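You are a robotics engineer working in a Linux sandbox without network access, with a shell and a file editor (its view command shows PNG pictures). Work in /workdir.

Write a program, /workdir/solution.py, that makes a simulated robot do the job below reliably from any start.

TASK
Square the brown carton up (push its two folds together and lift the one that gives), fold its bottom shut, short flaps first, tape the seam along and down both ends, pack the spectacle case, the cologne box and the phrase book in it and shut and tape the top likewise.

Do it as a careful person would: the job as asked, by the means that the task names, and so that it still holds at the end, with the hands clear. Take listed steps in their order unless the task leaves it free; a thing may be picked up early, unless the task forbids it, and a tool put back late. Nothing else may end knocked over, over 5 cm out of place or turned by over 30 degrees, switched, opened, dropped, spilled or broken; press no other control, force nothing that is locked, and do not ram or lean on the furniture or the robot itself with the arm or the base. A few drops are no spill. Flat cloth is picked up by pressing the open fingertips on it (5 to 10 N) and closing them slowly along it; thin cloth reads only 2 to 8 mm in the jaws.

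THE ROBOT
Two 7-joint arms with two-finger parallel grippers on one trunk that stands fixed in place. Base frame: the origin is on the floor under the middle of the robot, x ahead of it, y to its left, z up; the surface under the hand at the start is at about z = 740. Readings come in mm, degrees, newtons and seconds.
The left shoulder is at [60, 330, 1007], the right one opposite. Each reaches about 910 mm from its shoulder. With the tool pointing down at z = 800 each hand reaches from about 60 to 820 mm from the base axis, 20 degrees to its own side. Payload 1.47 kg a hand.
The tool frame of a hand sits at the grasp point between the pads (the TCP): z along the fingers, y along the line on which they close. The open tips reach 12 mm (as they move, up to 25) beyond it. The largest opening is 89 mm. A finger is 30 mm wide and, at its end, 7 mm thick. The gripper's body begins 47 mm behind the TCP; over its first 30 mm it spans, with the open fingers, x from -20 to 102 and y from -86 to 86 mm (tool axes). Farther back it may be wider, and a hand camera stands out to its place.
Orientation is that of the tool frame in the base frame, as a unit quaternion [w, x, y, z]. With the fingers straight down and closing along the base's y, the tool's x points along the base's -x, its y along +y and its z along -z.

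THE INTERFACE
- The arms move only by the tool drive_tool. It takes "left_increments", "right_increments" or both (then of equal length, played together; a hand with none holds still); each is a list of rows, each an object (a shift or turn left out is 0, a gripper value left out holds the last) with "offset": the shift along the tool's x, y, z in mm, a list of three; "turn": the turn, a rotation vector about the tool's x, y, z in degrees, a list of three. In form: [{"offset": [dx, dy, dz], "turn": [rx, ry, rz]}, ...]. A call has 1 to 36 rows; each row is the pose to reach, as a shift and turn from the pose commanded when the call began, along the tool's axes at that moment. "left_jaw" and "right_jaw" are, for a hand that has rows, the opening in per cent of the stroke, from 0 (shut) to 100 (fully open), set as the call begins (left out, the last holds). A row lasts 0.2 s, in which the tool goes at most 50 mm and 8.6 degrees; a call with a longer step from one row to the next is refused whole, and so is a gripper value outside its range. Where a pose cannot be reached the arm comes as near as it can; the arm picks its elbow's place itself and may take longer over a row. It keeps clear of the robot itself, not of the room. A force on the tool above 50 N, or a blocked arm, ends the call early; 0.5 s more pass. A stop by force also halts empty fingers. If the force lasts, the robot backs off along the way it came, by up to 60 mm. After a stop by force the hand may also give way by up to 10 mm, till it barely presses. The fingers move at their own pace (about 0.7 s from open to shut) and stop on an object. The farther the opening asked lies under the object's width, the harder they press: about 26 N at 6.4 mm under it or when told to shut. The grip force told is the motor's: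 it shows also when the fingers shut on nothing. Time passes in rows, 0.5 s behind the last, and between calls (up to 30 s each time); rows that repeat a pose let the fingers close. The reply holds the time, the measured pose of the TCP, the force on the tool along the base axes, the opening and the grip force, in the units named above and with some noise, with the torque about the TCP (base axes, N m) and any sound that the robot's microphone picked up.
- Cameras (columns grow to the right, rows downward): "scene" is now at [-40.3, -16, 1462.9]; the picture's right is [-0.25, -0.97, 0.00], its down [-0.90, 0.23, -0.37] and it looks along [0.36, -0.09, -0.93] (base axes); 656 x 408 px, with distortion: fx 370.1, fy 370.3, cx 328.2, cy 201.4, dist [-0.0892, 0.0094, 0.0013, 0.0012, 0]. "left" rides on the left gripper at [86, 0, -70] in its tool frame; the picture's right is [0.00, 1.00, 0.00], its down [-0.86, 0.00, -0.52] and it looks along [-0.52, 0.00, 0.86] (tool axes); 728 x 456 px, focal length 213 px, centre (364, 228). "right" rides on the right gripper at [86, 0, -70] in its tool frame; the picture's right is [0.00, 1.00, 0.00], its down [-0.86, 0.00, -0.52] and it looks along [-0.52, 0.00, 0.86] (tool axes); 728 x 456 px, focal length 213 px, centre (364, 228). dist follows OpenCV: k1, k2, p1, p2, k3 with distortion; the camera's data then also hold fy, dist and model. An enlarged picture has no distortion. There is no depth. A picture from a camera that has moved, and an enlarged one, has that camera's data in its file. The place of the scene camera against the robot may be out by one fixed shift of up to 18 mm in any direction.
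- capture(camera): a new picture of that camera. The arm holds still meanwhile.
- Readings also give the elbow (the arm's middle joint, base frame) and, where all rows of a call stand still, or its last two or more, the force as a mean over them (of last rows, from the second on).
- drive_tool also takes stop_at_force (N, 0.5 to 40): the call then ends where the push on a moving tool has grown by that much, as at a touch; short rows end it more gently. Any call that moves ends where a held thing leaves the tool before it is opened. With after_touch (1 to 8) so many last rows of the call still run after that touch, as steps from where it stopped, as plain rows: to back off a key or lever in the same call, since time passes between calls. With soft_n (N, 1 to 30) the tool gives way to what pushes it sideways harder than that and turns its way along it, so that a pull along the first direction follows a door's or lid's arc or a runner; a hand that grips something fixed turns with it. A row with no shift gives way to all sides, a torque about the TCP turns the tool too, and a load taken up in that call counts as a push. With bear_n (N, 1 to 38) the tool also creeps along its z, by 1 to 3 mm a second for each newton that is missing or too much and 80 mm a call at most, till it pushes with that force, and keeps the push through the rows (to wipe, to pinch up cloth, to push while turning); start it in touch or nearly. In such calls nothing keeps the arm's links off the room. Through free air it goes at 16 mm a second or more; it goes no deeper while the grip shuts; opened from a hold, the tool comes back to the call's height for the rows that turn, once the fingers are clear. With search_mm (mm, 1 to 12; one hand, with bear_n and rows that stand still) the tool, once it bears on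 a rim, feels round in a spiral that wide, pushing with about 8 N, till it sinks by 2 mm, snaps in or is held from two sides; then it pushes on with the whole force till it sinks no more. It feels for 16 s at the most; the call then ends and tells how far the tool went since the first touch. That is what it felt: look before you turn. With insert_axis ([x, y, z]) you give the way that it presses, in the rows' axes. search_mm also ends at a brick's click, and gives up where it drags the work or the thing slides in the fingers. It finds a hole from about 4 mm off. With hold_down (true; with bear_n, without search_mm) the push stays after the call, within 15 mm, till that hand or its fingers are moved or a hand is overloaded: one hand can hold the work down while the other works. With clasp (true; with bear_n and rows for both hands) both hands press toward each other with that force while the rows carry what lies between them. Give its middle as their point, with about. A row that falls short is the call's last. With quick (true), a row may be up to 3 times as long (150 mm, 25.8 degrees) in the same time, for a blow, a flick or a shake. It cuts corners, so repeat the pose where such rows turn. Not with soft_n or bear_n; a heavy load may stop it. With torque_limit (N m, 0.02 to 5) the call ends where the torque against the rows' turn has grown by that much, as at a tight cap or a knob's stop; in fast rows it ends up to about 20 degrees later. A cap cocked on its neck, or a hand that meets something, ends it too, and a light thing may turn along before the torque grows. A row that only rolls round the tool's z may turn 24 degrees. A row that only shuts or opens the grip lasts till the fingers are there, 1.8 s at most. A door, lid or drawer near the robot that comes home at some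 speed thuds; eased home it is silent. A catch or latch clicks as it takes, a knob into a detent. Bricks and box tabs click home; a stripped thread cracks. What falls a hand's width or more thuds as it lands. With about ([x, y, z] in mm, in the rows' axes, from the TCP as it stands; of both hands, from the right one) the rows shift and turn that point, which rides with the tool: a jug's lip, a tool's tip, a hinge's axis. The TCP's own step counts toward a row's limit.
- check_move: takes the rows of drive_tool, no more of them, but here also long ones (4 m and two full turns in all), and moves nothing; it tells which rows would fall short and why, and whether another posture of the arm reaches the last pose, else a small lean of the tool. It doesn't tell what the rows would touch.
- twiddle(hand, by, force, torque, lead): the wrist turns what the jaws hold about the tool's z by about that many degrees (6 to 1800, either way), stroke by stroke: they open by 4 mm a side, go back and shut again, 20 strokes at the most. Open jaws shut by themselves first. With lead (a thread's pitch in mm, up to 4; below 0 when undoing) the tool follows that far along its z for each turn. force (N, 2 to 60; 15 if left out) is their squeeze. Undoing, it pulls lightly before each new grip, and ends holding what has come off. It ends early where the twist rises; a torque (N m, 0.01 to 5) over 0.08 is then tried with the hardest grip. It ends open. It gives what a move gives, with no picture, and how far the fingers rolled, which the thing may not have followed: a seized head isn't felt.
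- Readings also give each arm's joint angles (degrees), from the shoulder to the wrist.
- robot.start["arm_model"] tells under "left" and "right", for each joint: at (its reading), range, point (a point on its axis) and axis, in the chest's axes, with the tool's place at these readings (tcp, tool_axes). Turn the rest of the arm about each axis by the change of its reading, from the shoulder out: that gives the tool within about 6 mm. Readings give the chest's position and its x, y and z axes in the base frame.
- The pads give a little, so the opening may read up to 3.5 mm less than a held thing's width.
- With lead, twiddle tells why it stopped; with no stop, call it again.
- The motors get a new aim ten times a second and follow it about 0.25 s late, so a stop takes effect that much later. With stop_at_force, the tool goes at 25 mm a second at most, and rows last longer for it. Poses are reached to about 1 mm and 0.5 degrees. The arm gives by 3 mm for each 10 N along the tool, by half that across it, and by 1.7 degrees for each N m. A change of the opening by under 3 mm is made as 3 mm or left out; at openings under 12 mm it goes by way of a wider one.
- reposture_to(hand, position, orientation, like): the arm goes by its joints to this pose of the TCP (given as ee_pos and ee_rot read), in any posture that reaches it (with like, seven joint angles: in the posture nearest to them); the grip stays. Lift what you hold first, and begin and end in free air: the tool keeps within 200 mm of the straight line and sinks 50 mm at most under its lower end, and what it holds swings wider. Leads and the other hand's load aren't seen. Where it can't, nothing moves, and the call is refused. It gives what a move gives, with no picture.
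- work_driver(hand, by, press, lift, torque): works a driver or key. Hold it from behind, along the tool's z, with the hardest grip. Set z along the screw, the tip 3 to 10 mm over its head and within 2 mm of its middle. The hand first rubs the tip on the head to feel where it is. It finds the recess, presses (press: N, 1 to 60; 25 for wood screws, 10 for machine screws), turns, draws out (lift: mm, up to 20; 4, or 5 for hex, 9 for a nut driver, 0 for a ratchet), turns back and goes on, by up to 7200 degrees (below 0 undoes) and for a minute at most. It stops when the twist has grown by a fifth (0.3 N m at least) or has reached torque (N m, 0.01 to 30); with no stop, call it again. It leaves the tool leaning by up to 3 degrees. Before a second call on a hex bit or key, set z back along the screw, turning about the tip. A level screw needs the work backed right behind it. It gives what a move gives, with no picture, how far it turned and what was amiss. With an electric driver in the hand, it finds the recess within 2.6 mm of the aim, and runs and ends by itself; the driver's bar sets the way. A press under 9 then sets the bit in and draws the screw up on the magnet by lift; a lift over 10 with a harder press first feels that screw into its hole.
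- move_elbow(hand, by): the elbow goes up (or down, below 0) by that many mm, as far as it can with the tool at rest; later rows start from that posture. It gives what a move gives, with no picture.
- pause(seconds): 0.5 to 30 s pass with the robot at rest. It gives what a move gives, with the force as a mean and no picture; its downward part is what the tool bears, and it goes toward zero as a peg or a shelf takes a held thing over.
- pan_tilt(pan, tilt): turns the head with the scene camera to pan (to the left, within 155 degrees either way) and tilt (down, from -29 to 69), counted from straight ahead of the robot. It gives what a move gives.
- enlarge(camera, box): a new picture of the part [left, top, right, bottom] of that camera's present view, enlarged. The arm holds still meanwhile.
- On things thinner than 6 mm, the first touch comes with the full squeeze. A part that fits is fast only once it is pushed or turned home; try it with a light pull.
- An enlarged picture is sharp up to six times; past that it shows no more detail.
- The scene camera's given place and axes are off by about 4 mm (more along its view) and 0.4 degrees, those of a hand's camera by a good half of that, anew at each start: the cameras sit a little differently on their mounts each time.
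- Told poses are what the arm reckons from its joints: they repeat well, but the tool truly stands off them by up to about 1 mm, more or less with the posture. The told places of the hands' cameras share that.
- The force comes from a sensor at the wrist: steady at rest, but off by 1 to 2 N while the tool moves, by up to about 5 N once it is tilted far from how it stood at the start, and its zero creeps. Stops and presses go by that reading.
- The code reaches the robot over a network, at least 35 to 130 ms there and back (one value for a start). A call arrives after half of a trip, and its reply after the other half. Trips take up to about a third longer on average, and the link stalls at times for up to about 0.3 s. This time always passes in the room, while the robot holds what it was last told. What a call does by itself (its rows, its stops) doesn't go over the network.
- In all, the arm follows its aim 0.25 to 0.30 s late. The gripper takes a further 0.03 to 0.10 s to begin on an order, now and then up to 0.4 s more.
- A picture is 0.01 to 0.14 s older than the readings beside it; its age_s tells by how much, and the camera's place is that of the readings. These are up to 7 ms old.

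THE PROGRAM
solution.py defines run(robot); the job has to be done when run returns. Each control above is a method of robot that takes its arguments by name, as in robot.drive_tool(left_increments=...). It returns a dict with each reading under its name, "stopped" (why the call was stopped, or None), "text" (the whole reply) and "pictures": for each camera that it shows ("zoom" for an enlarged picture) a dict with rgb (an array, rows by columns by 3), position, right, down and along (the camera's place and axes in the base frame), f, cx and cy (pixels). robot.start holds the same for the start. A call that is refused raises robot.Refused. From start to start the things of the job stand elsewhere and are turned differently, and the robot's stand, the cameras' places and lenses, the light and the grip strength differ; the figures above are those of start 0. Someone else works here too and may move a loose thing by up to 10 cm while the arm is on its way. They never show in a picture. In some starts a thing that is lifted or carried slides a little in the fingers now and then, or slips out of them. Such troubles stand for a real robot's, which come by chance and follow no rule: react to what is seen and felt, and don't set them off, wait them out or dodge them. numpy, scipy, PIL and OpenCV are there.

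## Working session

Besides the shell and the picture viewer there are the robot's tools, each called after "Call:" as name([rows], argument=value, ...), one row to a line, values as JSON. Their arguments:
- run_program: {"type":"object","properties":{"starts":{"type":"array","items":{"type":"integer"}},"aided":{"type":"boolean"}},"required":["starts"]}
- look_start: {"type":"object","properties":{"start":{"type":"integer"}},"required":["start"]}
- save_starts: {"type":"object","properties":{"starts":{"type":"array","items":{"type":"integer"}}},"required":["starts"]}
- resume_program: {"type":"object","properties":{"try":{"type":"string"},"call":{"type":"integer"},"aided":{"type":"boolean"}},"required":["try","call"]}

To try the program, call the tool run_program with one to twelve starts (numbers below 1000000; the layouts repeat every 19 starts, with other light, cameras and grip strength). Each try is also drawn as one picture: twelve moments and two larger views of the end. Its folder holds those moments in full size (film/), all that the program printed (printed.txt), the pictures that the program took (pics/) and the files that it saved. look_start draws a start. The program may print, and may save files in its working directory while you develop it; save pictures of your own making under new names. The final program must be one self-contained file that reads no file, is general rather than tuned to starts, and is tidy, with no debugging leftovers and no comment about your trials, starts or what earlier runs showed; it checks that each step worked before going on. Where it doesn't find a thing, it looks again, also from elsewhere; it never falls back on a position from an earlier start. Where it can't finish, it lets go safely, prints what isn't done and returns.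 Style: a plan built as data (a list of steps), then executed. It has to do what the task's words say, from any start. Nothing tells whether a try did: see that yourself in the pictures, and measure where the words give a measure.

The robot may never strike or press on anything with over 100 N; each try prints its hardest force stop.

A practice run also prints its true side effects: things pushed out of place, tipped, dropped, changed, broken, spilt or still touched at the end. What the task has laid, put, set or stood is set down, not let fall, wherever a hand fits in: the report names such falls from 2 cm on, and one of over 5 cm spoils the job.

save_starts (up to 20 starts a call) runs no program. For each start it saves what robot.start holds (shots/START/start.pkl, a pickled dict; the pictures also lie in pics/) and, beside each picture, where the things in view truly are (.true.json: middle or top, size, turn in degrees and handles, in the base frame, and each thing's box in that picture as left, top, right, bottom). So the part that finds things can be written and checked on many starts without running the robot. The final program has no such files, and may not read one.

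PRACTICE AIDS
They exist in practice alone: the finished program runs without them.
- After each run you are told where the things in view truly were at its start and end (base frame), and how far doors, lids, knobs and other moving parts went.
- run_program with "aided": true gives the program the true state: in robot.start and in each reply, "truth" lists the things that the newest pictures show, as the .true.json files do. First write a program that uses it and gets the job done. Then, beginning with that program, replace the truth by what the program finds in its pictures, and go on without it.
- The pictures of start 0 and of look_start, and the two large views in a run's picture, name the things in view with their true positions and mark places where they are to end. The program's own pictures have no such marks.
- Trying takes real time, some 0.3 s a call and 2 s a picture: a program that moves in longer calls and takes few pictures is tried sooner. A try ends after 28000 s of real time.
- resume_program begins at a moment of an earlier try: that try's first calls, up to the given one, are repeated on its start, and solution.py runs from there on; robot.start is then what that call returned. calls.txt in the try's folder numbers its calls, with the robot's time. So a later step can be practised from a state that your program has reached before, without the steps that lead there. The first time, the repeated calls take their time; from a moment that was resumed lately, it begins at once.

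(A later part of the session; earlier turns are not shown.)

```bash
cd /workdir; cat src/3_shapes.py src/4_eyes.py
```

```text
# ------------------------------------------------------------------ the things

HALF_LENGTH, HALF_WIDTH, HALF_BOARD = 107.0, 72.0, 1.75
SHORT_HINGE, SHORT_FLAP, LONG_HINGE, LONG_FLAP = 44.0, 66.0, 48.0, 70.0
LONG_PANEL, SHORT_PANEL = 210.0, 140.0
# Height of the walls' middle either way up, and of the floor inside.
BOTTOM_UP, TOP_UP, FLOOR = 119.0, 50.0, 8.0
ROLLER = 12.0
GUN, OVERTURNED = 'tape gun', 'overturned tape gun'


class Item(NamedTuple):
    colour: str
    size: tuple      # length, width, height
    coloured: float  # how far its colour reaches down its sides
    depth: float     # how far the fingertips reach down its sides
    seat: tuple      # its place along the carton and its height there
    hand_at: float   # the hand's place along the carton, where its camera clears the flaps


ITEMS = {
    'spectacle case': Item('red', (150, 54, 34), 30, 13, (0, FLOOR), 22),
    'cologne box': Item('blue', (100, 56, 36), 34, 24, (46, FLOOR + 34), 30),
    'phrase book': Item('green', (84, 58, 26), 2, 19, (-53, FLOOR + 34), -34),
}


def carton_faces(roll, corner=87.0, bottom=(90, 90), top=(0, 0)):
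    """Walls and flaps, rolled from bottom up; a pair gives how far the short and the long flaps are folded."""
    c, s = cos_sin(corner)
    long = (LONG_PANEL / 2 + 3.7 * s) * Y
    short = (SHORT_PANEL / 2 + 3.7 * s) * vec(s, -c, 0)
    faces = []
    for side in (1, -1):
        for kind, (middle, half, hinge, flap) in enumerate([(long, short, SHORT_HINGE, SHORT_FLAP),
                                                            (short, long, LONG_HINGE, LONG_FLAP)]):
            edge = side * middle + np.outer([1, -1], half)
            inward = -side * unit(middle - half * (middle @ half) / (half @ half))
            faces.append([edge + hinge * Z, edge - hinge * Z])
            for up, angles in ((Z, bottom), (-Z, top)):
                c, s = cos_sin(angles[kind])
                root = edge + np.outer([-4, 4], unit(half)) + (hinge + HALF_BOARD * abs(s)) * up
                faces.append([root, root + (flap + HALF_BOARD * s) * (c * up + s * inward)])
    faces = np.reshape(faces, (-1, 4, 3)) @ turn(Y, roll).T
    return faces + (4 * cos_sin(corner)[0] ** 2 - faces[..., 2].min()) * Z


def gun_disc(radius, heights):
    return np.array([vec(-105.3 + radius * c, 60.3 + radius * s, z)
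                     for c, s in map(cos_sin, range(0, 360, 15)) for z in heights])


# The gun's frame lies under its roller, x pointing away from the handle.
GUN_HUB, GUN_HANDLE = gun_disc(36.7, [54]), block((-294, -164), (23.8, 43.8), (15, 44))
GUN_OUTLINE = [np.vstack([gun_disc(54, [0, 56]), block((-14, 14), (-14, 28), (0, 58))]), GUN_HANDLE]
# Overturned, its side plate hides all that is red but the handle's end and a sliver of the hub.
GUN_ON_BACK = Pose(68 * Z, turn(Y, -4) @ turn(X, 180))
GUN_UNCOVERED = [np.minimum(GUN_HANDLE, (-181, 99, 99)), np.array([p for p in gun_disc(36.7, [4]) if p[1] > 76])]


class Shape(NamedTuple):
    colour: str
    parts: Callable        # its convex parts, given how far its springy crease is off the usual angle
    yaws: range = range(-30, 31, 15)


def item_shape(item):
    length, width, height = item.size
    box = block((-length / 2, length / 2), (-width / 2, width / 2), (height - item.coloured, height))
    return Shape(item.colour, lambda bend: [box], range(0, 180, 30))


SHAPES = {
    'flat': Shape('card', lambda bend: carton_faces(-90, 2, (0, 0))),
    'tube': Shape('card', lambda bend: carton_faces(-90, 74 + bend, (0, 0))),
    'upended': Shape('card', lambda bend: carton_faces(0, bottom=(0, 0))),
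    'bottom folded': Shape('card', lambda bend: carton_faces(0, bottom=(95, 52 + bend))),
    'bottom taped': Shape('card', lambda bend: carton_faces(0)),
    'on its side': Shape('card', lambda bend: carton_faces(90)),
    'open': Shape('card', lambda bend: carton_faces(180)),
    'flared': Shape('card', lambda bend: carton_faces(180, top=(0, bend - 43))),
    'top folded': Shape('card', lambda bend: carton_faces(180, top=(88, 52 + bend))),
    'top taped': Shape('card', lambda bend: carton_faces(180, top=(90, 90))),
    GUN: Shape('red', lambda bend: [GUN_HUB, GUN_HANDLE], range(0, 360, 20)),
    OVERTURNED: Shape('red', lambda bend: [GUN_ON_BACK.place(part) for part in GUN_UNCOVERED], range(0, 360, 20)),
    **{name: item_shape(item) for name, item in ITEMS.items()},
}


def outline(name, pose=STILL):
    """The convex parts of a whole thing."""
    if name == OVERTURNED:
        return outline(GUN, pose @ GUN_ON_BACK)
    return [pose.place(part) for part in (GUN_OUTLINE if name == GUN else SHAPES[name].parts(0))]


def top_of(name):
    body = outline(name)[0]
    return vec(*body.mean(0)[:2], body[:, 2].max())


def middle_of(shape):
    return outline(shape)[0][:, 2].mean() * Z


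def tipped(shape, angle):
    """Pose of a carton that is rolled about its middle, and stands on its lowest edge."""
    pose = turned(Y, angle) @ STILL.moved(-middle_of(shape))
    return pose.moved(-np.vstack(outline(shape, pose))[:, 2].min() * Z)


def rim(name):
    """Points all round a thing, a little above the table."""
    edges = [np.linspace(part, np.roll(part, shift, 0), 5) for part in outline(name) for shift in (2, 4)]
    return np.vstack([edge.reshape(-1, 3) for edge in edges]) * (X + Y) + 10 * Z


class Room(NamedTuple):
    """The table's edges, and the foot and left end of what leans behind the things; a shelf may stand at the left."""
    front: float
    left: float
    back: float
    back_left: float

    def height(self, points, margin):
        """The height of the furniture under points that are to keep a margin from the shelf."""
        x, y = points[..., 0], points[..., 1]
        behind = np.clip(1.7 * (x - self.back) * (y < self.back_left + margin), 0, 275)
        return TABLE + np.where((x > self.front + 395 - margin) & (y > self.left + 25 - margin), 340, behind)



# ------------------------------------------------------------------ seeing

# Colours as log(R / G) and log(G / B), counted from the table's; glossy things look paler under a sheen.
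COLOURS = {'grey': [(0, 0)], 'card': [(0.24, 0.38)], 'tape': [(0.5, 0.85)], 'red': [(0.8, 0.02), (0.45, -0.04)],
           'blue': [(-0.33, -0.42), (-0.15, -0.21)], 'green': [(-0.38, 0.3), (-0.22, 0.16)]}
HEAD_POSES = [(-22, 56), (-22, 68), (0, 54), (-45, 54)]
ROUGH_FIT, GOOD_FIT, SURE_FIT = 0.3, 0.24, 0.09


class View:
    """A picture, free of distortion, with each pixel's distance from the known colours."""

    def __init__(self, picture, hidden, offset=0):
        rgb, f = np.asarray(picture['rgb'], np.uint8), picture['f']
        self.camera = Pose(vec(*picture['position']) + offset,
                           np.column_stack([picture['right'], picture['down'], picture['along']]))
        self.f, self.centre = f, vec(picture['cx'], picture['cy'])
        if picture.get('dist') is not None:
            self.f = 0.92 * f
            given, ideal = (np.array([[fx, 0, self.centre[0]], [0, fy, self.centre[1]], Z])
                            for fx, fy in ((f, picture.get('fy', f)), (self.f, self.f)))
            rgb = cv2.undistort(rgb, given, np.array(picture['dist'], float), None, ideal)
        rgb = cv2.GaussianBlur(rgb.astype(np.float32), (0, 0), 0.7)
        self.light = rgb.max(2)
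        self.trust = np.clip((self.light - 16) / 16, 0, 1)
        self.hide(hidden)
        tint = -np.diff(np.log(rgb + 4), axis=2)
        bright = tint[self.light * self.trust > 50]
        if len(bright) > 500:
            plain = np.linalg.norm(bright - np.percentile(bright, 25, 0), axis=1) < 0.15
            tint -= np.median(bright[plain] if plain.any() else bright, 0)
        self.distance = {name: np.min([cv2.magnitude(tint[..., 0] - a, tint[..., 1] - b) for a, b in shades], 0)
                         for name, shades in COLOURS.items()}

    def depth(self, points):
        return (points - self.camera.p) @ self.camera.R[:, 2]

    def project(self, points):
        local = (points - self.camera.p) @ self.camera.R
        return self.centre + self.f * local[..., :2] / np.maximum(local[..., 2:], 10)

    def on_level(self, pixels, z):
        rays = np.column_stack([(pixels - self.centre) / self.f, np.ones(len(pixels))]) @ self.camera.R.T
        return self.camera.p + rays * (z - self.camera.p[2]) / np.minimum(rays[:, 2:], -1e-3)

    def sample(self, image, points):
        """Values of an image at a grid of points in the base frame; nothing where they are out of view."""
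        return cv2.remap(image, self.project(points).astype(np.float32), None, cv2.INTER_LINEAR)

    def mask(self, bodies):
        mask = np.zeros(self.light.shape, np.uint8)
        for body in bodies:
            cv2.fillConvexPoly(mask, cv2.convexHull(np.int32(16 * self.project(body))), 1, shift=4)
        return mask

    def hide(self, bodies):
        self.trust[self.mask([body for body in bodies if self.depth(body).min() > 15]) > 0] = 0

    def shows_whole(self, name, pose):
        """Whether no coloured part of a thing in this pose would be hidden."""
        return all(self.sample(self.trust, pose.place(part)[None]).mean() > 0.6 for part in SHAPES[name].parts(0))

    def evidence(self, colour):
        """1 where a pixel has the colour, -1 where it has another, 0 where it says nothing."""
        other = np.min([distance for name, distance in self.distance.items() if name != colour], 0)
        evidence = np.clip((other - self.distance[colour]) / 0.2, -1, 1) * self.trust
        if colour == 'card':
            # Tape and packed things lie within the carton's outline.
            evidence[(evidence < 0) & (other < self.distance['grey'])] = 0
        return evidence


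class Sighting(NamedTuple):
    pose: Pose
    bend: float
    misfit: float    # the share of the shape and its surroundings that looks otherwise


class Overlay:
    """Lays a shape over the patches of its colour. A state is four numbers, the last one a small deviation."""

    def __init__(self, name, views, pose_of):
        self.shape, self.views, self.pose_of = SHAPES[name], views, pose_of
        self.sharp = [view.evidence(self.shape.colour) for view in views]
        self.soft = [cv2.GaussianBlur(evidence, (0, 0), 2) for evidence in self.sharp]

    def masks(self, state):
        pose = self.pose_of(*state)
        bodies = [pose.place(part) for part in self.shape.parts(np.clip(state[3], -25, 25))]
        return [view.mask(bodies) for view in self.views]

    def cost(self, state):
        return 0.02 * state[3] ** 2 - sum(cv2.mean(evidence, mask)[0] * cv2.countNonZero(mask)
                                          for evidence, mask in zip(self.soft, self.masks(state)))

    def settle(self, state, *sizes):
        for size in sizes:
            simplex = np.vstack([state, state + size * np.diag([1, 1, 0.6, 1])])
            state = minimize(self.cost, state, method='Nelder-Mead',
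                             options={'initial_simplex': simplex, 'xatol': size / 25, 'fatol': np.inf, 'maxfev': 250}).x
        return state

    def misfit(self, state):
        agrees = differs = area = 0
        for evidence, mask in zip(self.sharp, self.masks(state)):
            core, near, far = (operation(mask, np.ones((size, size), np.uint8)) > 0
                               for operation, size in ((cv2.erode, 3), (cv2.dilate, 5), (cv2.dilate, 15)))
            agrees += np.maximum(evidence[core], 0).sum()
            differs += np.maximum(-evidence[core], 0).sum() + np.maximum(evidence[far & ~near], 0).sum()
            area += core.sum()
        return 1.0 if agrees < max(100, 0.2 * area) else (differs + 0.02 * area) / (agrees + differs)

    def sighting(self, state):
        return Sighting(self.pose_of(*state), state[3], self.misfit(state))


def find(name, views, guess, reach):
    """The best match for a thing that stands as the guess does, within reach of it."""
    shape = SHAPES[name]
    middle = np.mean([part.mean(0) for part in shape.parts(0)][:None if shape.colour == 'card' else 1], 0)
    expected = guess.place(middle)

    def pose_of(x, y, yaw, _):
        return Pose(vec(x, y, guess.p[2]), turn(Z, yaw)) @ STILL.moved(-middle * (X + Y))

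    def seeds(places):
        return [min((vec(*place[:2], guess.yaw + yaw, 0) for yaw in shape.yaws), key=overlay.cost) for place in places]

    overlay = Overlay(name, views, pose_of)
    starts = sorted(seeds(expected + block((0, -60, 60), (0, -60, 60), [0])), key=overlay.cost)[:3]
    for view, evidence in zip(views, overlay.soft):
        _, _, stats, centres = cv2.connectedComponentsWithStats(np.uint8(evidence > 0.3))
        largest = [i for i in 1 + np.argsort(-stats[1:, cv2.CC_STAT_AREA])[:6] if stats[i, cv2.CC_STAT_AREA] > 60]
        starts += seeds(p for p in view.on_level(centres[largest], expected[2]) if np.linalg.norm(p - expected) < reach)
    states = [state for state in (overlay.settle(start, 16) for start in starts)
              if np.linalg.norm(state[:2] - expected[:2]) < reach]
    if not states:
        return Sighting(guess, 0.0, 1.0)
    patch = min(states, key=overlay.misfit)[:2]
    state = min((state for state in states if np.linalg.norm(state[:2] - patch) < 40), key=overlay.cost)
    if name not in (GUN, OVERTURNED):
        state[2] = guess.yaw + (state[2] - guess.yaw + 90) % 180 - 90
    return overlay.sighting(overlay.settle(state, 6, 2))


def search(name, view, guess, reach):
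    """How doubtful the best match in a wide view is, and its pose; what is partly hidden may be something else."""
    pose, _, misfit = find(name, [view], guess, reach)
    return misfit + 0.12 * (not view.shows_whole(name, pose)), pose


def find_in_hand(name, view, tool, grip):
    """The best match for a thing that was gripped so, and may have slid between the pads."""
    overlay = Overlay(name, [view], lambda x, z, angle, y: tool @ Pose(vec(x, y, z), turn(Y, angle)) @ grip.inverse())
    states = [overlay.settle(vec(0, 0, angle, 0), 8, 4, 1.5) for angle in (-20, 0, 20)]
    return overlay.sighting(min(states, key=overlay.cost))


def find_room(view, flat, things):
    """The table's front and left edges, and the foot of whatever stands behind the things."""
    bodies = [part for name, pose in {**things, 'flat': flat}.items() for part in outline(name, pose)]
    rightmost, leftmost = np.percentile(np.vstack(bodies)[:, 1], (0, 100))
    bare = np.uint8(view.trust > 0) & ~cv2.dilate(view.mask(bodies), np.ones((9, 9), np.uint8))

    def grid(xs, ys):
        return np.stack(np.broadcast_arrays(xs[:, None], ys, TABLE), 2)

    def edge(places, points):
        """Going outward, the first steep fall in brightness."""
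        light = np.ma.array(view.sample(view.light, points), mask=view.sample(bare, points) == 0)
        fall = np.ma.median(light[:-2] - light[2:], 1).filled(0)
        return places[1 + np.argmax(fall >= 0.6 * fall.max())]

    xs = np.arange(flat.p[0], 120, -3)
    front = edge(xs, grid(xs, np.arange(rightmost, leftmost, 10)))
    ys = leftmost - 30 + np.arange(0, 300, 3)
    left = edge(ys, grid(front + np.arange(20, 330, 10), ys).swapaxes(0, 1))
    beyond = grid(np.arange(flat.p[0] + 190, 1000, 3), np.arange(-650, left - 30, 3))
    printed = cv2.erode(view.sample(bare & (view.evidence('card') > 0.5), beyond), np.ones((3, 3), np.uint8))
    if not printed.any():
        return Room(front, left, flat.p[0] + 120, left)
    return Room(front, left, beyond[printed > 0][:, 0].min() - 70, beyond[printed > 0][:, 1].max() + 28)


def shows_tape(view, carton, points):
    """Whether each of these points of the carton has more of the tape's tint than the card on both sides of it."""
    across = carton.place(points[:, None] + np.outer([-12, -6, 6, 12, -52, -42, 42, 52], X))
    tint = view.sample(view.distance['card'] - view.distance['tape'], across)
    return np.all(np.median(tint[:, :4], 1) - np.median(tint[:, 4:], 1) > 0.25)


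def area_inside(view, carton, colour):
    """Square millimetres of a colour that show through the mouth of the open carton."""
    mouth = carton.place(block((-HALF_WIDTH, HALF_WIDTH), (-HALF_LENGTH, HALF_LENGTH), [TOP_UP + SHORT_HINGE]))
    if view.depth(mouth).min() < 15:
        return 0.0
    pixel = view.depth(carton.p + TOP_UP * Z) / view.f
    return np.sum(view.evidence(colour)[view.mask([mouth]) > 0] > 0.5) * pixel ** 2


class Eyes:
    def __init__(self, hands):
        self.hands = hands
        self.offsets = dict.fromkeys(['scene', *SIDE], np.zeros(3))    # of the cameras from their told places

    def view(self, camera, hidden=()):
        picture = self.hands.call('capture', camera=camera)['pictures'][camera]
        return View(picture, [*self.hands.outlines(), *hidden], self.offsets[camera])

    def look(self, cameras):
        """Views in which the arms and their load say nothing."""
        load = self.hands.load
        held = outline(load.name, self.hands.pose(load.hand) @ (load.grip.tool @ load.slid).inverse()) if load else []
        return [self.view(camera, held) for camera in cameras]

    def load_in_hand(self):
        """The load's pose in the tool's frame, or None."""
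        load = self.hands.load
        if not load.grip.firm:
            return None
        tool = self.hands.pose(load.hand)
        sighting = find_in_hand(load.name, self.view(load.hand), tool, load.grip.tool)
        return tool.inverse() @ sighting.pose if sighting.misfit < ROUGH_FIT else None

    def watch_load(self):
        """Notes how far the load has slid, and gives that as a distance and an angle."""
        load, seen = self.hands.load, self.load_in_hand()
        if seen:
            load.slid = load.first_seen @ seen.inverse()
        return STILL.gap(load.slid)
```

```bash
cd /workdir; cat src/5_poses.py; sed -n 1,330p src/6_job.py
```

```text
# ------------------------------------------------------------------ hand poses in the carton's frame

DOWN = axes(-Z, X)
FOLD_OPENING, CLASP_OPENING = 44.5, 44.5


def from_end(hand, elevation):
    """Pointing at the carton from the hand's own end, the camera on top."""
    c, s = cos_sin(elevation)
    return axes(-(c * SIDE[hand] * Y + s * Z), Z)


def leaning(hand, lean):
    """Pointing down and a little inward, the camera on the outside."""
    return turn(X, -SIDE[hand] * lean) @ axes(-Z, SIDE[hand] * Y)


ASLANT = turn(Z, 46) @ from_end('left', 32)


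def on_folds(hand, long_slope, short_slope, gap=0.0):
    """Fingers' edges on a fold of the flat carton, whose lower panels rise at these slopes."""
    side, panel, slope, other = ((1, LONG_PANEL, long_slope, short_slope) if hand == 'left' else
                                 (-1, SHORT_PANEL, short_slope, long_slope))
    c, s = cos_sin(slope)
    bulge = 2.4 * cos_sin((long_slope + short_slope) / 2)[1] + gap
    fold = vec(0, (SHORT_PANEL - LONG_PANEL) / 2 + side * (panel * c + bulge), 4 + panel * s)
    R = leaning(hand, max(0, other - 60))
    return fingertips(fold + min(11, fold[2] - 2) * R[:, 2], R, FOLD_OPENING, -FINGER_HALF_WIDTH)


def on_end_wall(hand, shape, roll, gap=0.0):
    """Fingertips on an end wall, rolled about the carton's long axis."""
    rolled = turn(Y, roll)
    point = middle_of(shape) + rolled @ vec(0, SIDE[hand] * (HALF_LENGTH + HALF_BOARD + gap), 20)
    return fingertips(point, rolled @ from_end(hand, 50), CLASP_OPENING, FINGER_HALF_WIDTH)


def on_flap(hinge, way, angle, radius, R, opening=0.0):
    """A fingertip behind a flap that is tilted by an angle toward a way."""
    c, s = cos_sin(angle)
    normal = s * Z - c * way
    thickness = FINGER_THICKNESS / 2 if opening else FINGER_THICKNESS
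    stand_off = HALF_BOARD + FINGER_HALF_WIDTH * abs(normal @ R[:, 0]) + thickness * abs(normal @ R[:, 1])
    return fingertips(hinge + radius * (c * Z + s * way) + stand_off * normal, R, opening)


def on_short_bottom_flap(hand, angle):
    way = -SIDE[hand] * Y
    return on_flap((BOTTOM_UP + SHORT_HINGE) * Z - HALF_LENGTH * way, way, angle, 45, leaning(hand, 17))


def on_long_bottom_flap(hand, angle):
    """The left hand folds the near flap, the right the far one."""
    way = SIDE[hand] * X
    hinge = vec(0, -5 * SIDE[hand], BOTTOM_UP + LONG_HINGE) - HALF_WIDTH * way
    return on_flap(hinge, way, angle, 52, leaning(hand, 35))


def on_short_top_flap(hand, angle):
    """The right hand is open, so that its second finger comes down on the left flap."""
    hinge = vec(0, SIDE[hand] * HALF_LENGTH, TOP_UP + SHORT_HINGE)
    if hand == 'left':
        return on_flap(hinge - 15 * X, -Y, angle, 42, from_end(hand, 35))
    spread = (STROKE + FINGER_THICKNESS) / 2
    radius = np.interp(angle, [55, 78], [45, HALF_LENGTH - spread])
    return on_flap(hinge + 33 * X, Y, angle, radius, DOWN, STROKE).moved(spread * Y)


def on_long_top_flap(hand, angle):
    """As at the bottom; while it still leans outward, the flap is pushed by its edge."""
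    R, along = (turn(Z, 45) @ leaning(hand, 40), 20) if hand == 'left' else (from_end(hand, 45), -30)
    way = SIDE[hand] * X
    pose = on_flap(vec(0, along, TOP_UP + LONG_HINGE) - HALF_WIDTH * way, way, max(angle, 0), 52, R)
    c, s = cos_sin(min(angle, 0))
    return pose.moved(LONG_FLAP * (s * way + (c - 1) * Z))


def inside_long_flap(hand, angle):
    way = -SIDE[hand] * X
    return on_flap(vec(0, 12 * SIDE[hand], TOP_UP + LONG_HINGE) + HALF_WIDTH * way, way, angle, 55, from_end(hand, 55))


def astride_seam(top, along):
    return fingertips(vec(0, along, top), ASLANT, STROKE, -FINGER_HALF_WIDTH)


def facing_end(hand, top):
    """The camera sees an end wall and the top."""
    return fingertips(vec(0, 200 * SIDE[hand], top + 110), leaning(hand, 32), STROKE)


def grips_for(item):
    """The grips on an item, and the tool's pose when the item is on its seat in the carton."""
    _, width, height = item.size
    camera = -math.copysign(1, item.hand_at)
    tool = fingertips(vec(camera * (item.hand_at - item.seat[0]), 0, height - item.depth), DOWN, width)
    grips = [Grip(turned(Z, yaw) @ tool, turned(Z, yaw) @ tool.moved(vec(-45, 0, 110)), width, width + 18, width - 7)
             for yaw in (0, 180)]
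    return grips, Pose(vec(0, *item.seat), turn(Z, 90 * camera)) @ tool


def touches(name, thing):
    """Ways of setting the shut fingers on top of a thing that lies so, as grips."""
    tools = [fingertips(top_of(name), turn(Z, heading - thing.yaw) @ turn(Y, -lean) @ DOWN, 0, -FINGER_HALF_WIDTH)
             for heading in range(-90, 91, 45) for lean in (0, 35)]
    return [Grip(tool, tool @ STILL.moved(-110 * Z), 0, 0, 0) for tool in tools]


GRIP_IN_GUN = Pose(vec(-197, 33.8, 31.5), axes(X - Z, X + Z))
TAPING_GRIP = Grip(GRIP_IN_GUN, GRIP_IN_GUN.moved(130 * Z), 22, 62, 0)
GRIP_AT_ROLLER = GRIP_IN_GUN.moved(-28.5 * Z)
# The roller's place along the carton when it touches an end wall, and how far down that wall it goes.
AT_WALL, TAIL = HALF_LENGTH + HALF_BOARD + ROLLER, 44.0


def tail_grips(name):
    """Grips on the handle's very end, about which the gun swings down when it is lifted."""
    tail = vec(-266, 33.8 if name == GUN else -33.8, 3)
    tools = [fingertips(tail, turn(Z, yaw) @ DOWN, 20) for yaw in (0, 180)]
    return [Grip(tool, tool.moved(vec(90, 0, 170)), 22, 50, 0, firm=False) for tool in tools]


def laying_out(slope, upright):
    """Holding the tail of the gun, which stands aslant on its nose; upright is the tool's orientation once it lies."""
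    tail = Pose(ROLLER * X, turn(Y, slope)).place(vec(-278, 33.8, 24))
    return fingertips(tail, turn(Y, -min(60, 1.2 * slope)) @ upright, 20)


def by_the_far_side(first, last):
    """A way between two upright tool poses on which the camera swings round where the wrist has its range."""
    return [first, Pose((first.p + last.p) / 2, turn(Z, (first.yaw + last.yaw) / 2) @ DOWN), last]


def carrying_gun(along, height):
    """The gun half way between lying and taping."""
    return Pose(vec(130, along, height), turn(Y, 45)) @ GRIP_AT_ROLLER


def taping(along, height, lean, push=np.zeros(3)):
    """Tool pose that has the roller at a place over the seam, and bears on it with a push."""
    c, s = cos_sin(lean)
    tool = Pose(vec(0, along, height), axes(X, s * Y - c * Z)) @ GRIP_AT_ROLLER
    lever = (vec(0, along, height) - tool.p) / 1000
    give = 0.2 * push + 1000 * np.cross(math.radians(1.7) * np.cross(lever, push), lever)
    return tool.moved(give)


# ------------------------------------------------------------------ the steps

# Where both arms work on the carton at ease.
SQUARING_PLACE, WORKPLACE, PACKING_PLACE = vec(418, -260), vec(378, -250), vec(378, -210)


def choose_site(things, room, needs, easiest, leeway):
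    """Where to work: in easy reach of both arms, and with the other things off the rectangles needs(site)."""
    others = np.vstack([pose.place(rim(name)) for name, pose in things.items()])

    def site_fault(site):
        x, y, _ = site.p
        clear = min(clearance(others, pose, np.outer([1, -1], [*half, 1000])) for pose, half in needs(site))
        off = np.abs(site.p[:2] - easiest) / leeway
        return (fault(clear, 45) + fault(room.back - x - 118, 45) + fault(x - room.front - 55, 45)
                + np.sum(off ** 4 + 0.02 * off ** 2))

    return min((on_table(x, y) for x in range(330, 461, 10) for y in range(-400, -79, 10)), key=site_fault)


class Job:
    def __init__(self, robot):
        self.hands = Hands(robot)
        self.eyes = Eyes(self.hands)
        self.room = Room(200.0, 120.0, 550.0, 120.0)
        self.carton, self.shape = on_table(450, MIDLINE), 'flat'
        self.things = dict.fromkeys([GUN, *ITEMS], self.carton)    # where the loose things were last seen
        self.site = self.carton                                    # where the carton was set down
        self.places = {}                                           # where things that were taken up came from

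    # -- getting about and finding things

    def enter(self, ways, openings):
        """Brings hands to the first poses of their ways, by way of the travel height."""
        self.hands.begin(ways, self.room)
        self.hands.move({hand: way[0] for hand, way in ways.items()}, 45, openings=openings)

    def park(self, *which):
        self.hands.withdraw()
        for hand in which:
            rest = Pose(vec(230, 540 * SIDE[hand], TRAVEL_HEIGHT), DOWN)
            if self.hands.aim[hand].gap(rest)[0] > 10:
                self.enter({hand: [rest]}, {})

    def overhead_view(self, hand):
        lookout = Pose(vec(470, MIDLINE + 230 * SIDE[hand], TRAVEL_HEIGHT), turn(Y, -30) @ DOWN)
        self.enter({hand: [lookout]}, {hand: STROKE})
        return self.eyes.view(hand)

    def viewpoints(self):
        """Views of the table from the head, and then from high over each half."""
        self.park(*SIDE)
        for pan, tilt in HEAD_POSES:
            self.hands.call('pan_tilt', pan=pan, tilt=tilt)
            yield self.eyes.view('scene')
        yield from map(self.overhead_view, SIDE)

    def look_around(self):
        """Finds the carton and the loose things anew, roughly; gives those that are nowhere to be seen."""
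        guesses = {self.shape: (self.carton, 400), **{name: (pose, 800) for name, pose in self.things.items()}}
        doubts = dict.fromkeys(guesses, ROUGH_FIT)
        poses = {name: pose for name, (pose, _) in guesses.items()}
        for view in self.viewpoints():
            for name in [name for name in guesses if doubts[name] > SURE_FIT]:
                doubt, pose = search(name, view, *guesses[name])
                if doubt < doubts[name]:
                    doubts[name], poses[name] = doubt, pose
            if max(doubts.values()) <= SURE_FIT:
                break
        self.carton, self.things = poses.pop(self.shape), poses
        return [name for name in doubts if doubts[name] == ROUGH_FIT]

    def align_head(self):
        """Works out how far the head's camera is off its told place, from things that a hand's camera sees too."""
        self.look_around()
        view, rough = self.overhead_view('left'), self.things
        errors = [find(name, [view], rough[name], 50).pose.p - rough[name].p for name in ITEMS]
        self.eyes.offsets['scene'] = self.eyes.offsets['scene'] + np.median(errors, 0)

    def survey(self):
        unseen = self.look_around()
        require(not unseen, 'nowhere to be seen: ' + ', '.join(unseen))
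        self.room = find_room(next(self.viewpoints()), self.carton, self.things)

    def home_in(self, name, guess, hover):
        """Keeps hands at hover(pose) till their cameras find the thing where they are aimed."""
        for _ in range(4):
            sighting = find(name, self.eyes.look(hover(guess)), guess, 140)
            require(sighting.misfit < ROUGH_FIT, f'"{name}" is not where it was seen')
            self.hands.move(hover(sighting.pose))
            distance, angle = guess.gap(sighting.pose)
            if sighting.misfit < GOOD_FIT and distance < 15 and angle < 6:
                return sighting.pose
            guess = sighting.pose
        raise Trouble(f'no steady sight of "{name}"')

    # -- moving by the carton's frame

    def in_base(self, local, carton=None):
        """Ways in the base frame from poses or ways in the carton's, making up for a load that has slid."""
        return {hand: [(carton or self.carton) @ pose @ self.hands.slid(hand) for pose in as_way(way)]
                for hand, way in local.items()}

    def follow(self, local, step=35, **options):
        return self.hands.move(self.in_base(local), step, **options)

    def feel_way(self, local):
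        self.hands.feel_way(self.in_base(local))

    def aim_at_carton(self, hover):
        self.carton = self.home_in(self.shape, self.carton, partial(self.in_base, hover))

    def approach_carton(self, local, openings, height=90):
        """Takes the hands over the first of their poses in the carton's frame, and looks."""
        hover = {hand: way[0].moved(height * Z) for hand, way in local.items()}
        self.enter(self.in_base({hand: [hover[hand]] + way for hand, way in local.items()}), openings)
        self.aim_at_carton(hover)
        self.hands.tare(*SIDE)

    def carry_carton(self, frames, step, **options):
        """Moves the carton's frame through poses, both hands riding with it."""
        grips = {hand: self.carton.inverse() @ self.hands.aim[hand] for hand in SIDE}
        rows = fill_in([[self.carton] + frames], step, 3)[0]
        touched = self.hands.move({hand: [frame @ grip for frame in rows] for hand, grip in grips.items()}, **options)
        self.carton = frames[-1]
        return touched

    def inward(self):
        return {hand: -side * self.carton.R[:, 1] for hand, side in SIDE.items()}

    # -- checks

    def inspect(self, shape):
        """Views of both ends of the carton, which may have got a new shape."""
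        top = max(np.vstack(outline(name))[:, 2].max() for name in (self.shape, shape))
        self.enter(self.in_base({hand: facing_end(hand, top) for hand in SIDE}), dict.fromkeys(SIDE, STROKE))
        return self.eyes.look(SIDE)

    def has_become(self, shape):
        """Whether the carton shows this shape rather than its former one."""
        views = self.inspect(shape)
        former, new = (find(name, views, self.carton, 140) for name in (self.shape, shape))
        if new.misfit > min(former.misfit, GOOD_FIT):
            return False
        self.carton, self.shape = new.pose, shape
        return True

    def is_taped(self, shape, middle):
        """Whether tape shows all along the seam and down both ends."""
        views, top = self.inspect(shape), middle + LONG_HINGE + HALF_BOARD
        carton = find(shape, views, self.carton, 140).pose
        half = np.array([vec(0, along, top) for along in range(0, 97, 16)]
                        + [vec(0, HALF_LENGTH + HALF_BOARD, top - down) for down in (15, 35)])
        if not all(shows_tape(view, carton, half * vec(1, side, 1)) for view, side in zip(views, SIDE.values())):
            return False
        self.carton, self.shape = carton, shape
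        return True

    def is_packed(self, name):
        item = ITEMS[name]
        area = max(area_inside(view, self.carton, item.colour) for view in self.eyes.look(['scene', *SIDE]))
        note('area', area / (item.size[0] * item.size[1]))
        if area < 0.15 * item.size[0] * item.size[1]:
            return False
        del self.things[name]
        return True

    # -- the carton's body

    def slide_flat(self):
        """Slides the flat carton to where both folds and all later steps have room."""
        hands = self.hands
        goal = choose_site(self.things, self.room, lambda site: [(site, (40, 215))] + [
            (self.carton.toward(site, part), (118, 175)) for part in (0.25, 0.5, 0.75, 1)], SQUARING_PLACE, (60, 150))
        rest = {hand: fingertips(vec(0, 130 * side, 14), from_end(hand, 65), FOLD_OPENING, -FINGER_HALF_WIDTH)
                for hand, side in SIDE.items()}
        self.approach_carton({hand: [pose, self.carton.inverse() @ goal @ pose] for hand, pose in rest.items()},
                             dict.fromkeys(SIDE, FOLD_OPENING), 130)
        self.feel_way({hand: pose.moved(4 * Z) for hand, pose in rest.items()})
        hands.press(dict.fromkeys(SIDE, -Z), 8, 3.5)
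        self.carry_carton([goal], 8)
        hands.shift(dict.fromkeys(SIDE, 130 * Z), 15)
        self.aim_at_carton({hand: pose.moved(130 * Z) for hand, pose in rest.items()})
        require(np.all(np.less(self.carton.gap(goal), (30, 8))), 'it did not come along')

    def square_up(self):
        """Pushes the folds together, lifts the left one and bends the creases past square."""
        hands = self.hands

        def folds(*slopes):
            pairs = np.vstack([np.linspace(first, last, 9)[1:] for first, last in zip(slopes, slopes[1:])])
            return {hand: [on_folds(hand, *pair) for pair in pairs] for hand in SIDE}

        beside = {hand: on_folds(hand, 0, 0, 9) for hand in SIDE}
        whole = folds((0, 0), (63, 63), (8, 72))
        self.approach_carton({hand: [beside[hand]] + whole[hand] for hand in SIDE},
                             dict.fromkeys(SIDE, FOLD_OPENING), 110)
        self.feel_way({hand: pose.moved(8 * Z) for hand, pose in beside.items()})
        self.follow(beside, 3)
        hands.press(self.inward(), 22, 3.3)
        off_middle = np.mean([(self.carton.inverse() @ hands.pose(hand)).p[1] - beside[hand].p[1] for hand in SIDE])
        self.carton = self.carton @ STILL.moved(off_middle * Y)
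        hands.shift({'left': 36 * Z + 2 * self.inward()['left']}, 2)
        self.follow(folds((13, 2), (25, 8)), 6)
        self.follow(folds((25, 8), (45, 45), (63, 63)), 10)
        hands.wait(15)
        self.follow(folds((63, 63), (45, 41), (8, 72)), 10)
        hands.shift({hand: -25 * way for hand, way in self.inward().items()}, 3)
        self.carton = self.carton @ STILL.moved(52 * Y)

    def roll(self, easiest, angle=90):
        """Clasps the end walls and, close over the table, takes the carton to a free site and rolls it away."""
        hands = self.hands
        site = choose_site(self.things, self.room, lambda site: [
            (self.carton.toward(site, part), (118, 135)) for part in (0.5, 1)], easiest, (40, 65))
        frames = [site @ tipped(self.shape, part).moved(20 * Z) for part in sweep(0, angle, 15)]
        gap = 32 if self.shape == 'tube' else 18
        beside, clasp = ({hand: on_end_wall(hand, self.shape, -angle / 2, off) for hand in SIDE} for off in (gap, -2))
        rolling = [self.carton.inverse() @ frame for frame in [*frames, frames[-1].moved(-20 * Z)]]
        self.approach_carton({hand: [beside[hand], *[frame @ clasp[hand] for frame in rolling]] for hand in SIDE},
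                             dict.fromkeys(SIDE, CLASP_OPENING), 130)
        self.feel_way(beside)
        self.follow(clasp, 3)
        hands.press(self.inward(), 12, 2.5)
        try:
            self.carry_carton([self.carton.moved(20 * Z), *frames], 10)
            require(all(hands.force(hand) @ way < -4 for hand, way in self.inward().items()), 'the carton slipped out')
        finally:
            self.carton = self.site = site
            lowest = min(hands.aim[hand].p[2] for hand in SIDE)
            hands.shift(dict.fromkeys(SIDE, min(TABLE + 35 - lowest, -20) * Z), 1.5, stop_at_force=3)
            hands.shift({hand: -20 * way for hand, way in self.inward().items()}, 4)

    # -- the flaps

    def shut_bottom(self):
        """Folds opposite flaps together; the short ones go far in, so that they stay down."""
        hands = self.hands

        def arcs(on_flap, first, last):
            return {hand: [on_flap(hand, angle) for angle in sweep(first, last, 7)] for hand in SIDE}

        short, long = arcs(on_short_bottom_flap, -22, 150), arcs(on_long_bottom_flap, -22, 86)
        across = {hand: [on_short_bottom_flap(hand, 70).moved(100 * Z), long[hand][0].moved(60 * Z), long[hand][0]]
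                  for hand in SIDE}
        self.approach_carton({hand: short[hand] + across[hand] + long[hand] for hand in SIDE},
                             dict.fromkeys(SIDE, 0))
        self.feel_way({hand: way[0] for hand, way in short.items()})
        self.follow(short)
        peek(self, 'short')
        hands.press({hand: -way for hand, way in self.inward().items()}, 9, 2)
        peek(self, 'spread')
        self.follow(arcs(on_short_bottom_flap, 150, 70))
        self.follow(across, 20)
        peek(self, 'across')
        require(not self.follow(long, stop_at_force=16), 'the long flaps are blocked')
        peek(self, 'long')
        hands.shift(dict.fromkeys(SIDE, -8 * Z), 2)
        peek(self, 'pressed')
        hands.wait(20)
        self.follow(arcs(on_long_bottom_flap, 84, 35))
        hands.shift(dict.fromkeys(SIDE, 60 * Z))

    def shut_top(self):
        """Folds the short flaps, and holds them down till a long flap lies over them."""
        hands = self.hands
        angles = {'left': [*sweep(-22, 55, 7), *np.linspace(60, 99, 7), *[99] * 7],
                  'right': [*sweep(-22, 55, 7), *[55] * 7, *np.linspace(60, 94, 7)]}
        short = {hand: [on_short_top_flap(hand, angle) for angle in angles[hand]] for hand in SIDE}

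        def long(hand, first, last):
            return [on_long_top_flap(hand, angle) for angle in sweep(first, last, 7)]

        wide = {hand: on_long_top_flap(hand, -55).moved(-20 * side * X) for hand, side in SIDE.items()}
        round_corner = [short['left'][-1].moved(vec(0, 25, 45)), short['left'][-1].moved(vec(0, 100, 70)),
                        wide['left'].moved(vec(0, 120, 50)), wide['left']]
        over_the_top = [short['right'][-1].moved(vec(5, 0, 110)), short['right'][-1].moved(vec(40, -50, 110)),
                        wide['right'].at_height(TOP_UP + 190), wide['right']]
        self.approach_carton(in_turn(short, {'left': round_corner + long('left', -55, 56)},
                                     {'right': over_the_top[:2]}, {'left': long('left', 56, 90)},
                                     {'right': over_the_top[2:] + long('right', -55, 90)}),
                             {'left': 0, 'right': STROKE})
        self.feel_way({hand: way[0] for hand, way in short.items()})
        self.follow(short)
        peek(self, 'short')
        hands.shift({'right': -8 * Z}, 3)
        hands.press({'right': -Z}, 16, 2.5)
        self.follow({'left': round_corner}, 20)
        peek(self, 'held')
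        require(not self.follow({'left': long('left', -55, 56)}, stop_at_force=16), 'the near long flap is blocked')
        peek(self, 'near 62')
        self.follow({'right': over_the_top[:2]}, 15)
        peek(self, 'left alone')
        self.follow({'left': long('left', 56, 90)})
        hands.press({'left': -Z}, 14, 2.5)
        peek(self, 'near')
        self.follow({'right': over_the_top[2:]}, 25, openings={'right': 0})
        require(not self.follow({'right': long('right', -55, 86)}, stop_at_force=16), 'the far long flap is blocked')
        hands.shift({'right': -8 * Z}, 2)
        peek(self, 'far')
        hands.wait(20)
        self.follow({hand: long(hand, 84, 35) for hand in SIDE})
        hands.shift(dict.fromkeys(SIDE, 60 * Z))

    def flare_flaps(self):
        """Bends the long flaps outward, so that the gripper's knuckles fit between them."""
        ways = {hand: [inside_long_flap(hand, angle) for angle in sweep(-18, 90, 7)] for hand in SIDE}
        self.approach_carton(ways, dict.fromkeys(SIDE, 0))
        self.feel_way({hand: way[0] for hand, way in ways.items()})
        self.follow(ways)
        self.follow({hand: way[:6:-1] for hand, way in ways.items()})
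        self.hands.shift(dict.fromkeys(SIDE, 80 * Z))

    # -- taking things up and setting them down

    def way_to(self, hand, thing, grip):
        at = thing @ grip.tool
        return [self.hands.arms[hand].in_reach(thing @ grip.hover), at.moved(45 * Z), at]

    def obstacles(self, but):
        """Frames and corners of the carton and the other loose things."""
        return [(self.carton, np.vstack(outline(self.shape))),
                *[(pose, np.vstack([part, part * (X + Y)])) for name, pose in self.things.items() if name != but
                  for part in outline(name)]]

    def cramped(self, name, way, opening):
        """How badly a hand that goes this way for a thing comes near anything else."""
        poses = way[:1] + fill_in([way], 30, 30)[0]
        points = np.vstack([pose.place(part) for pose in poses for part in hand_parts(opening)])
```

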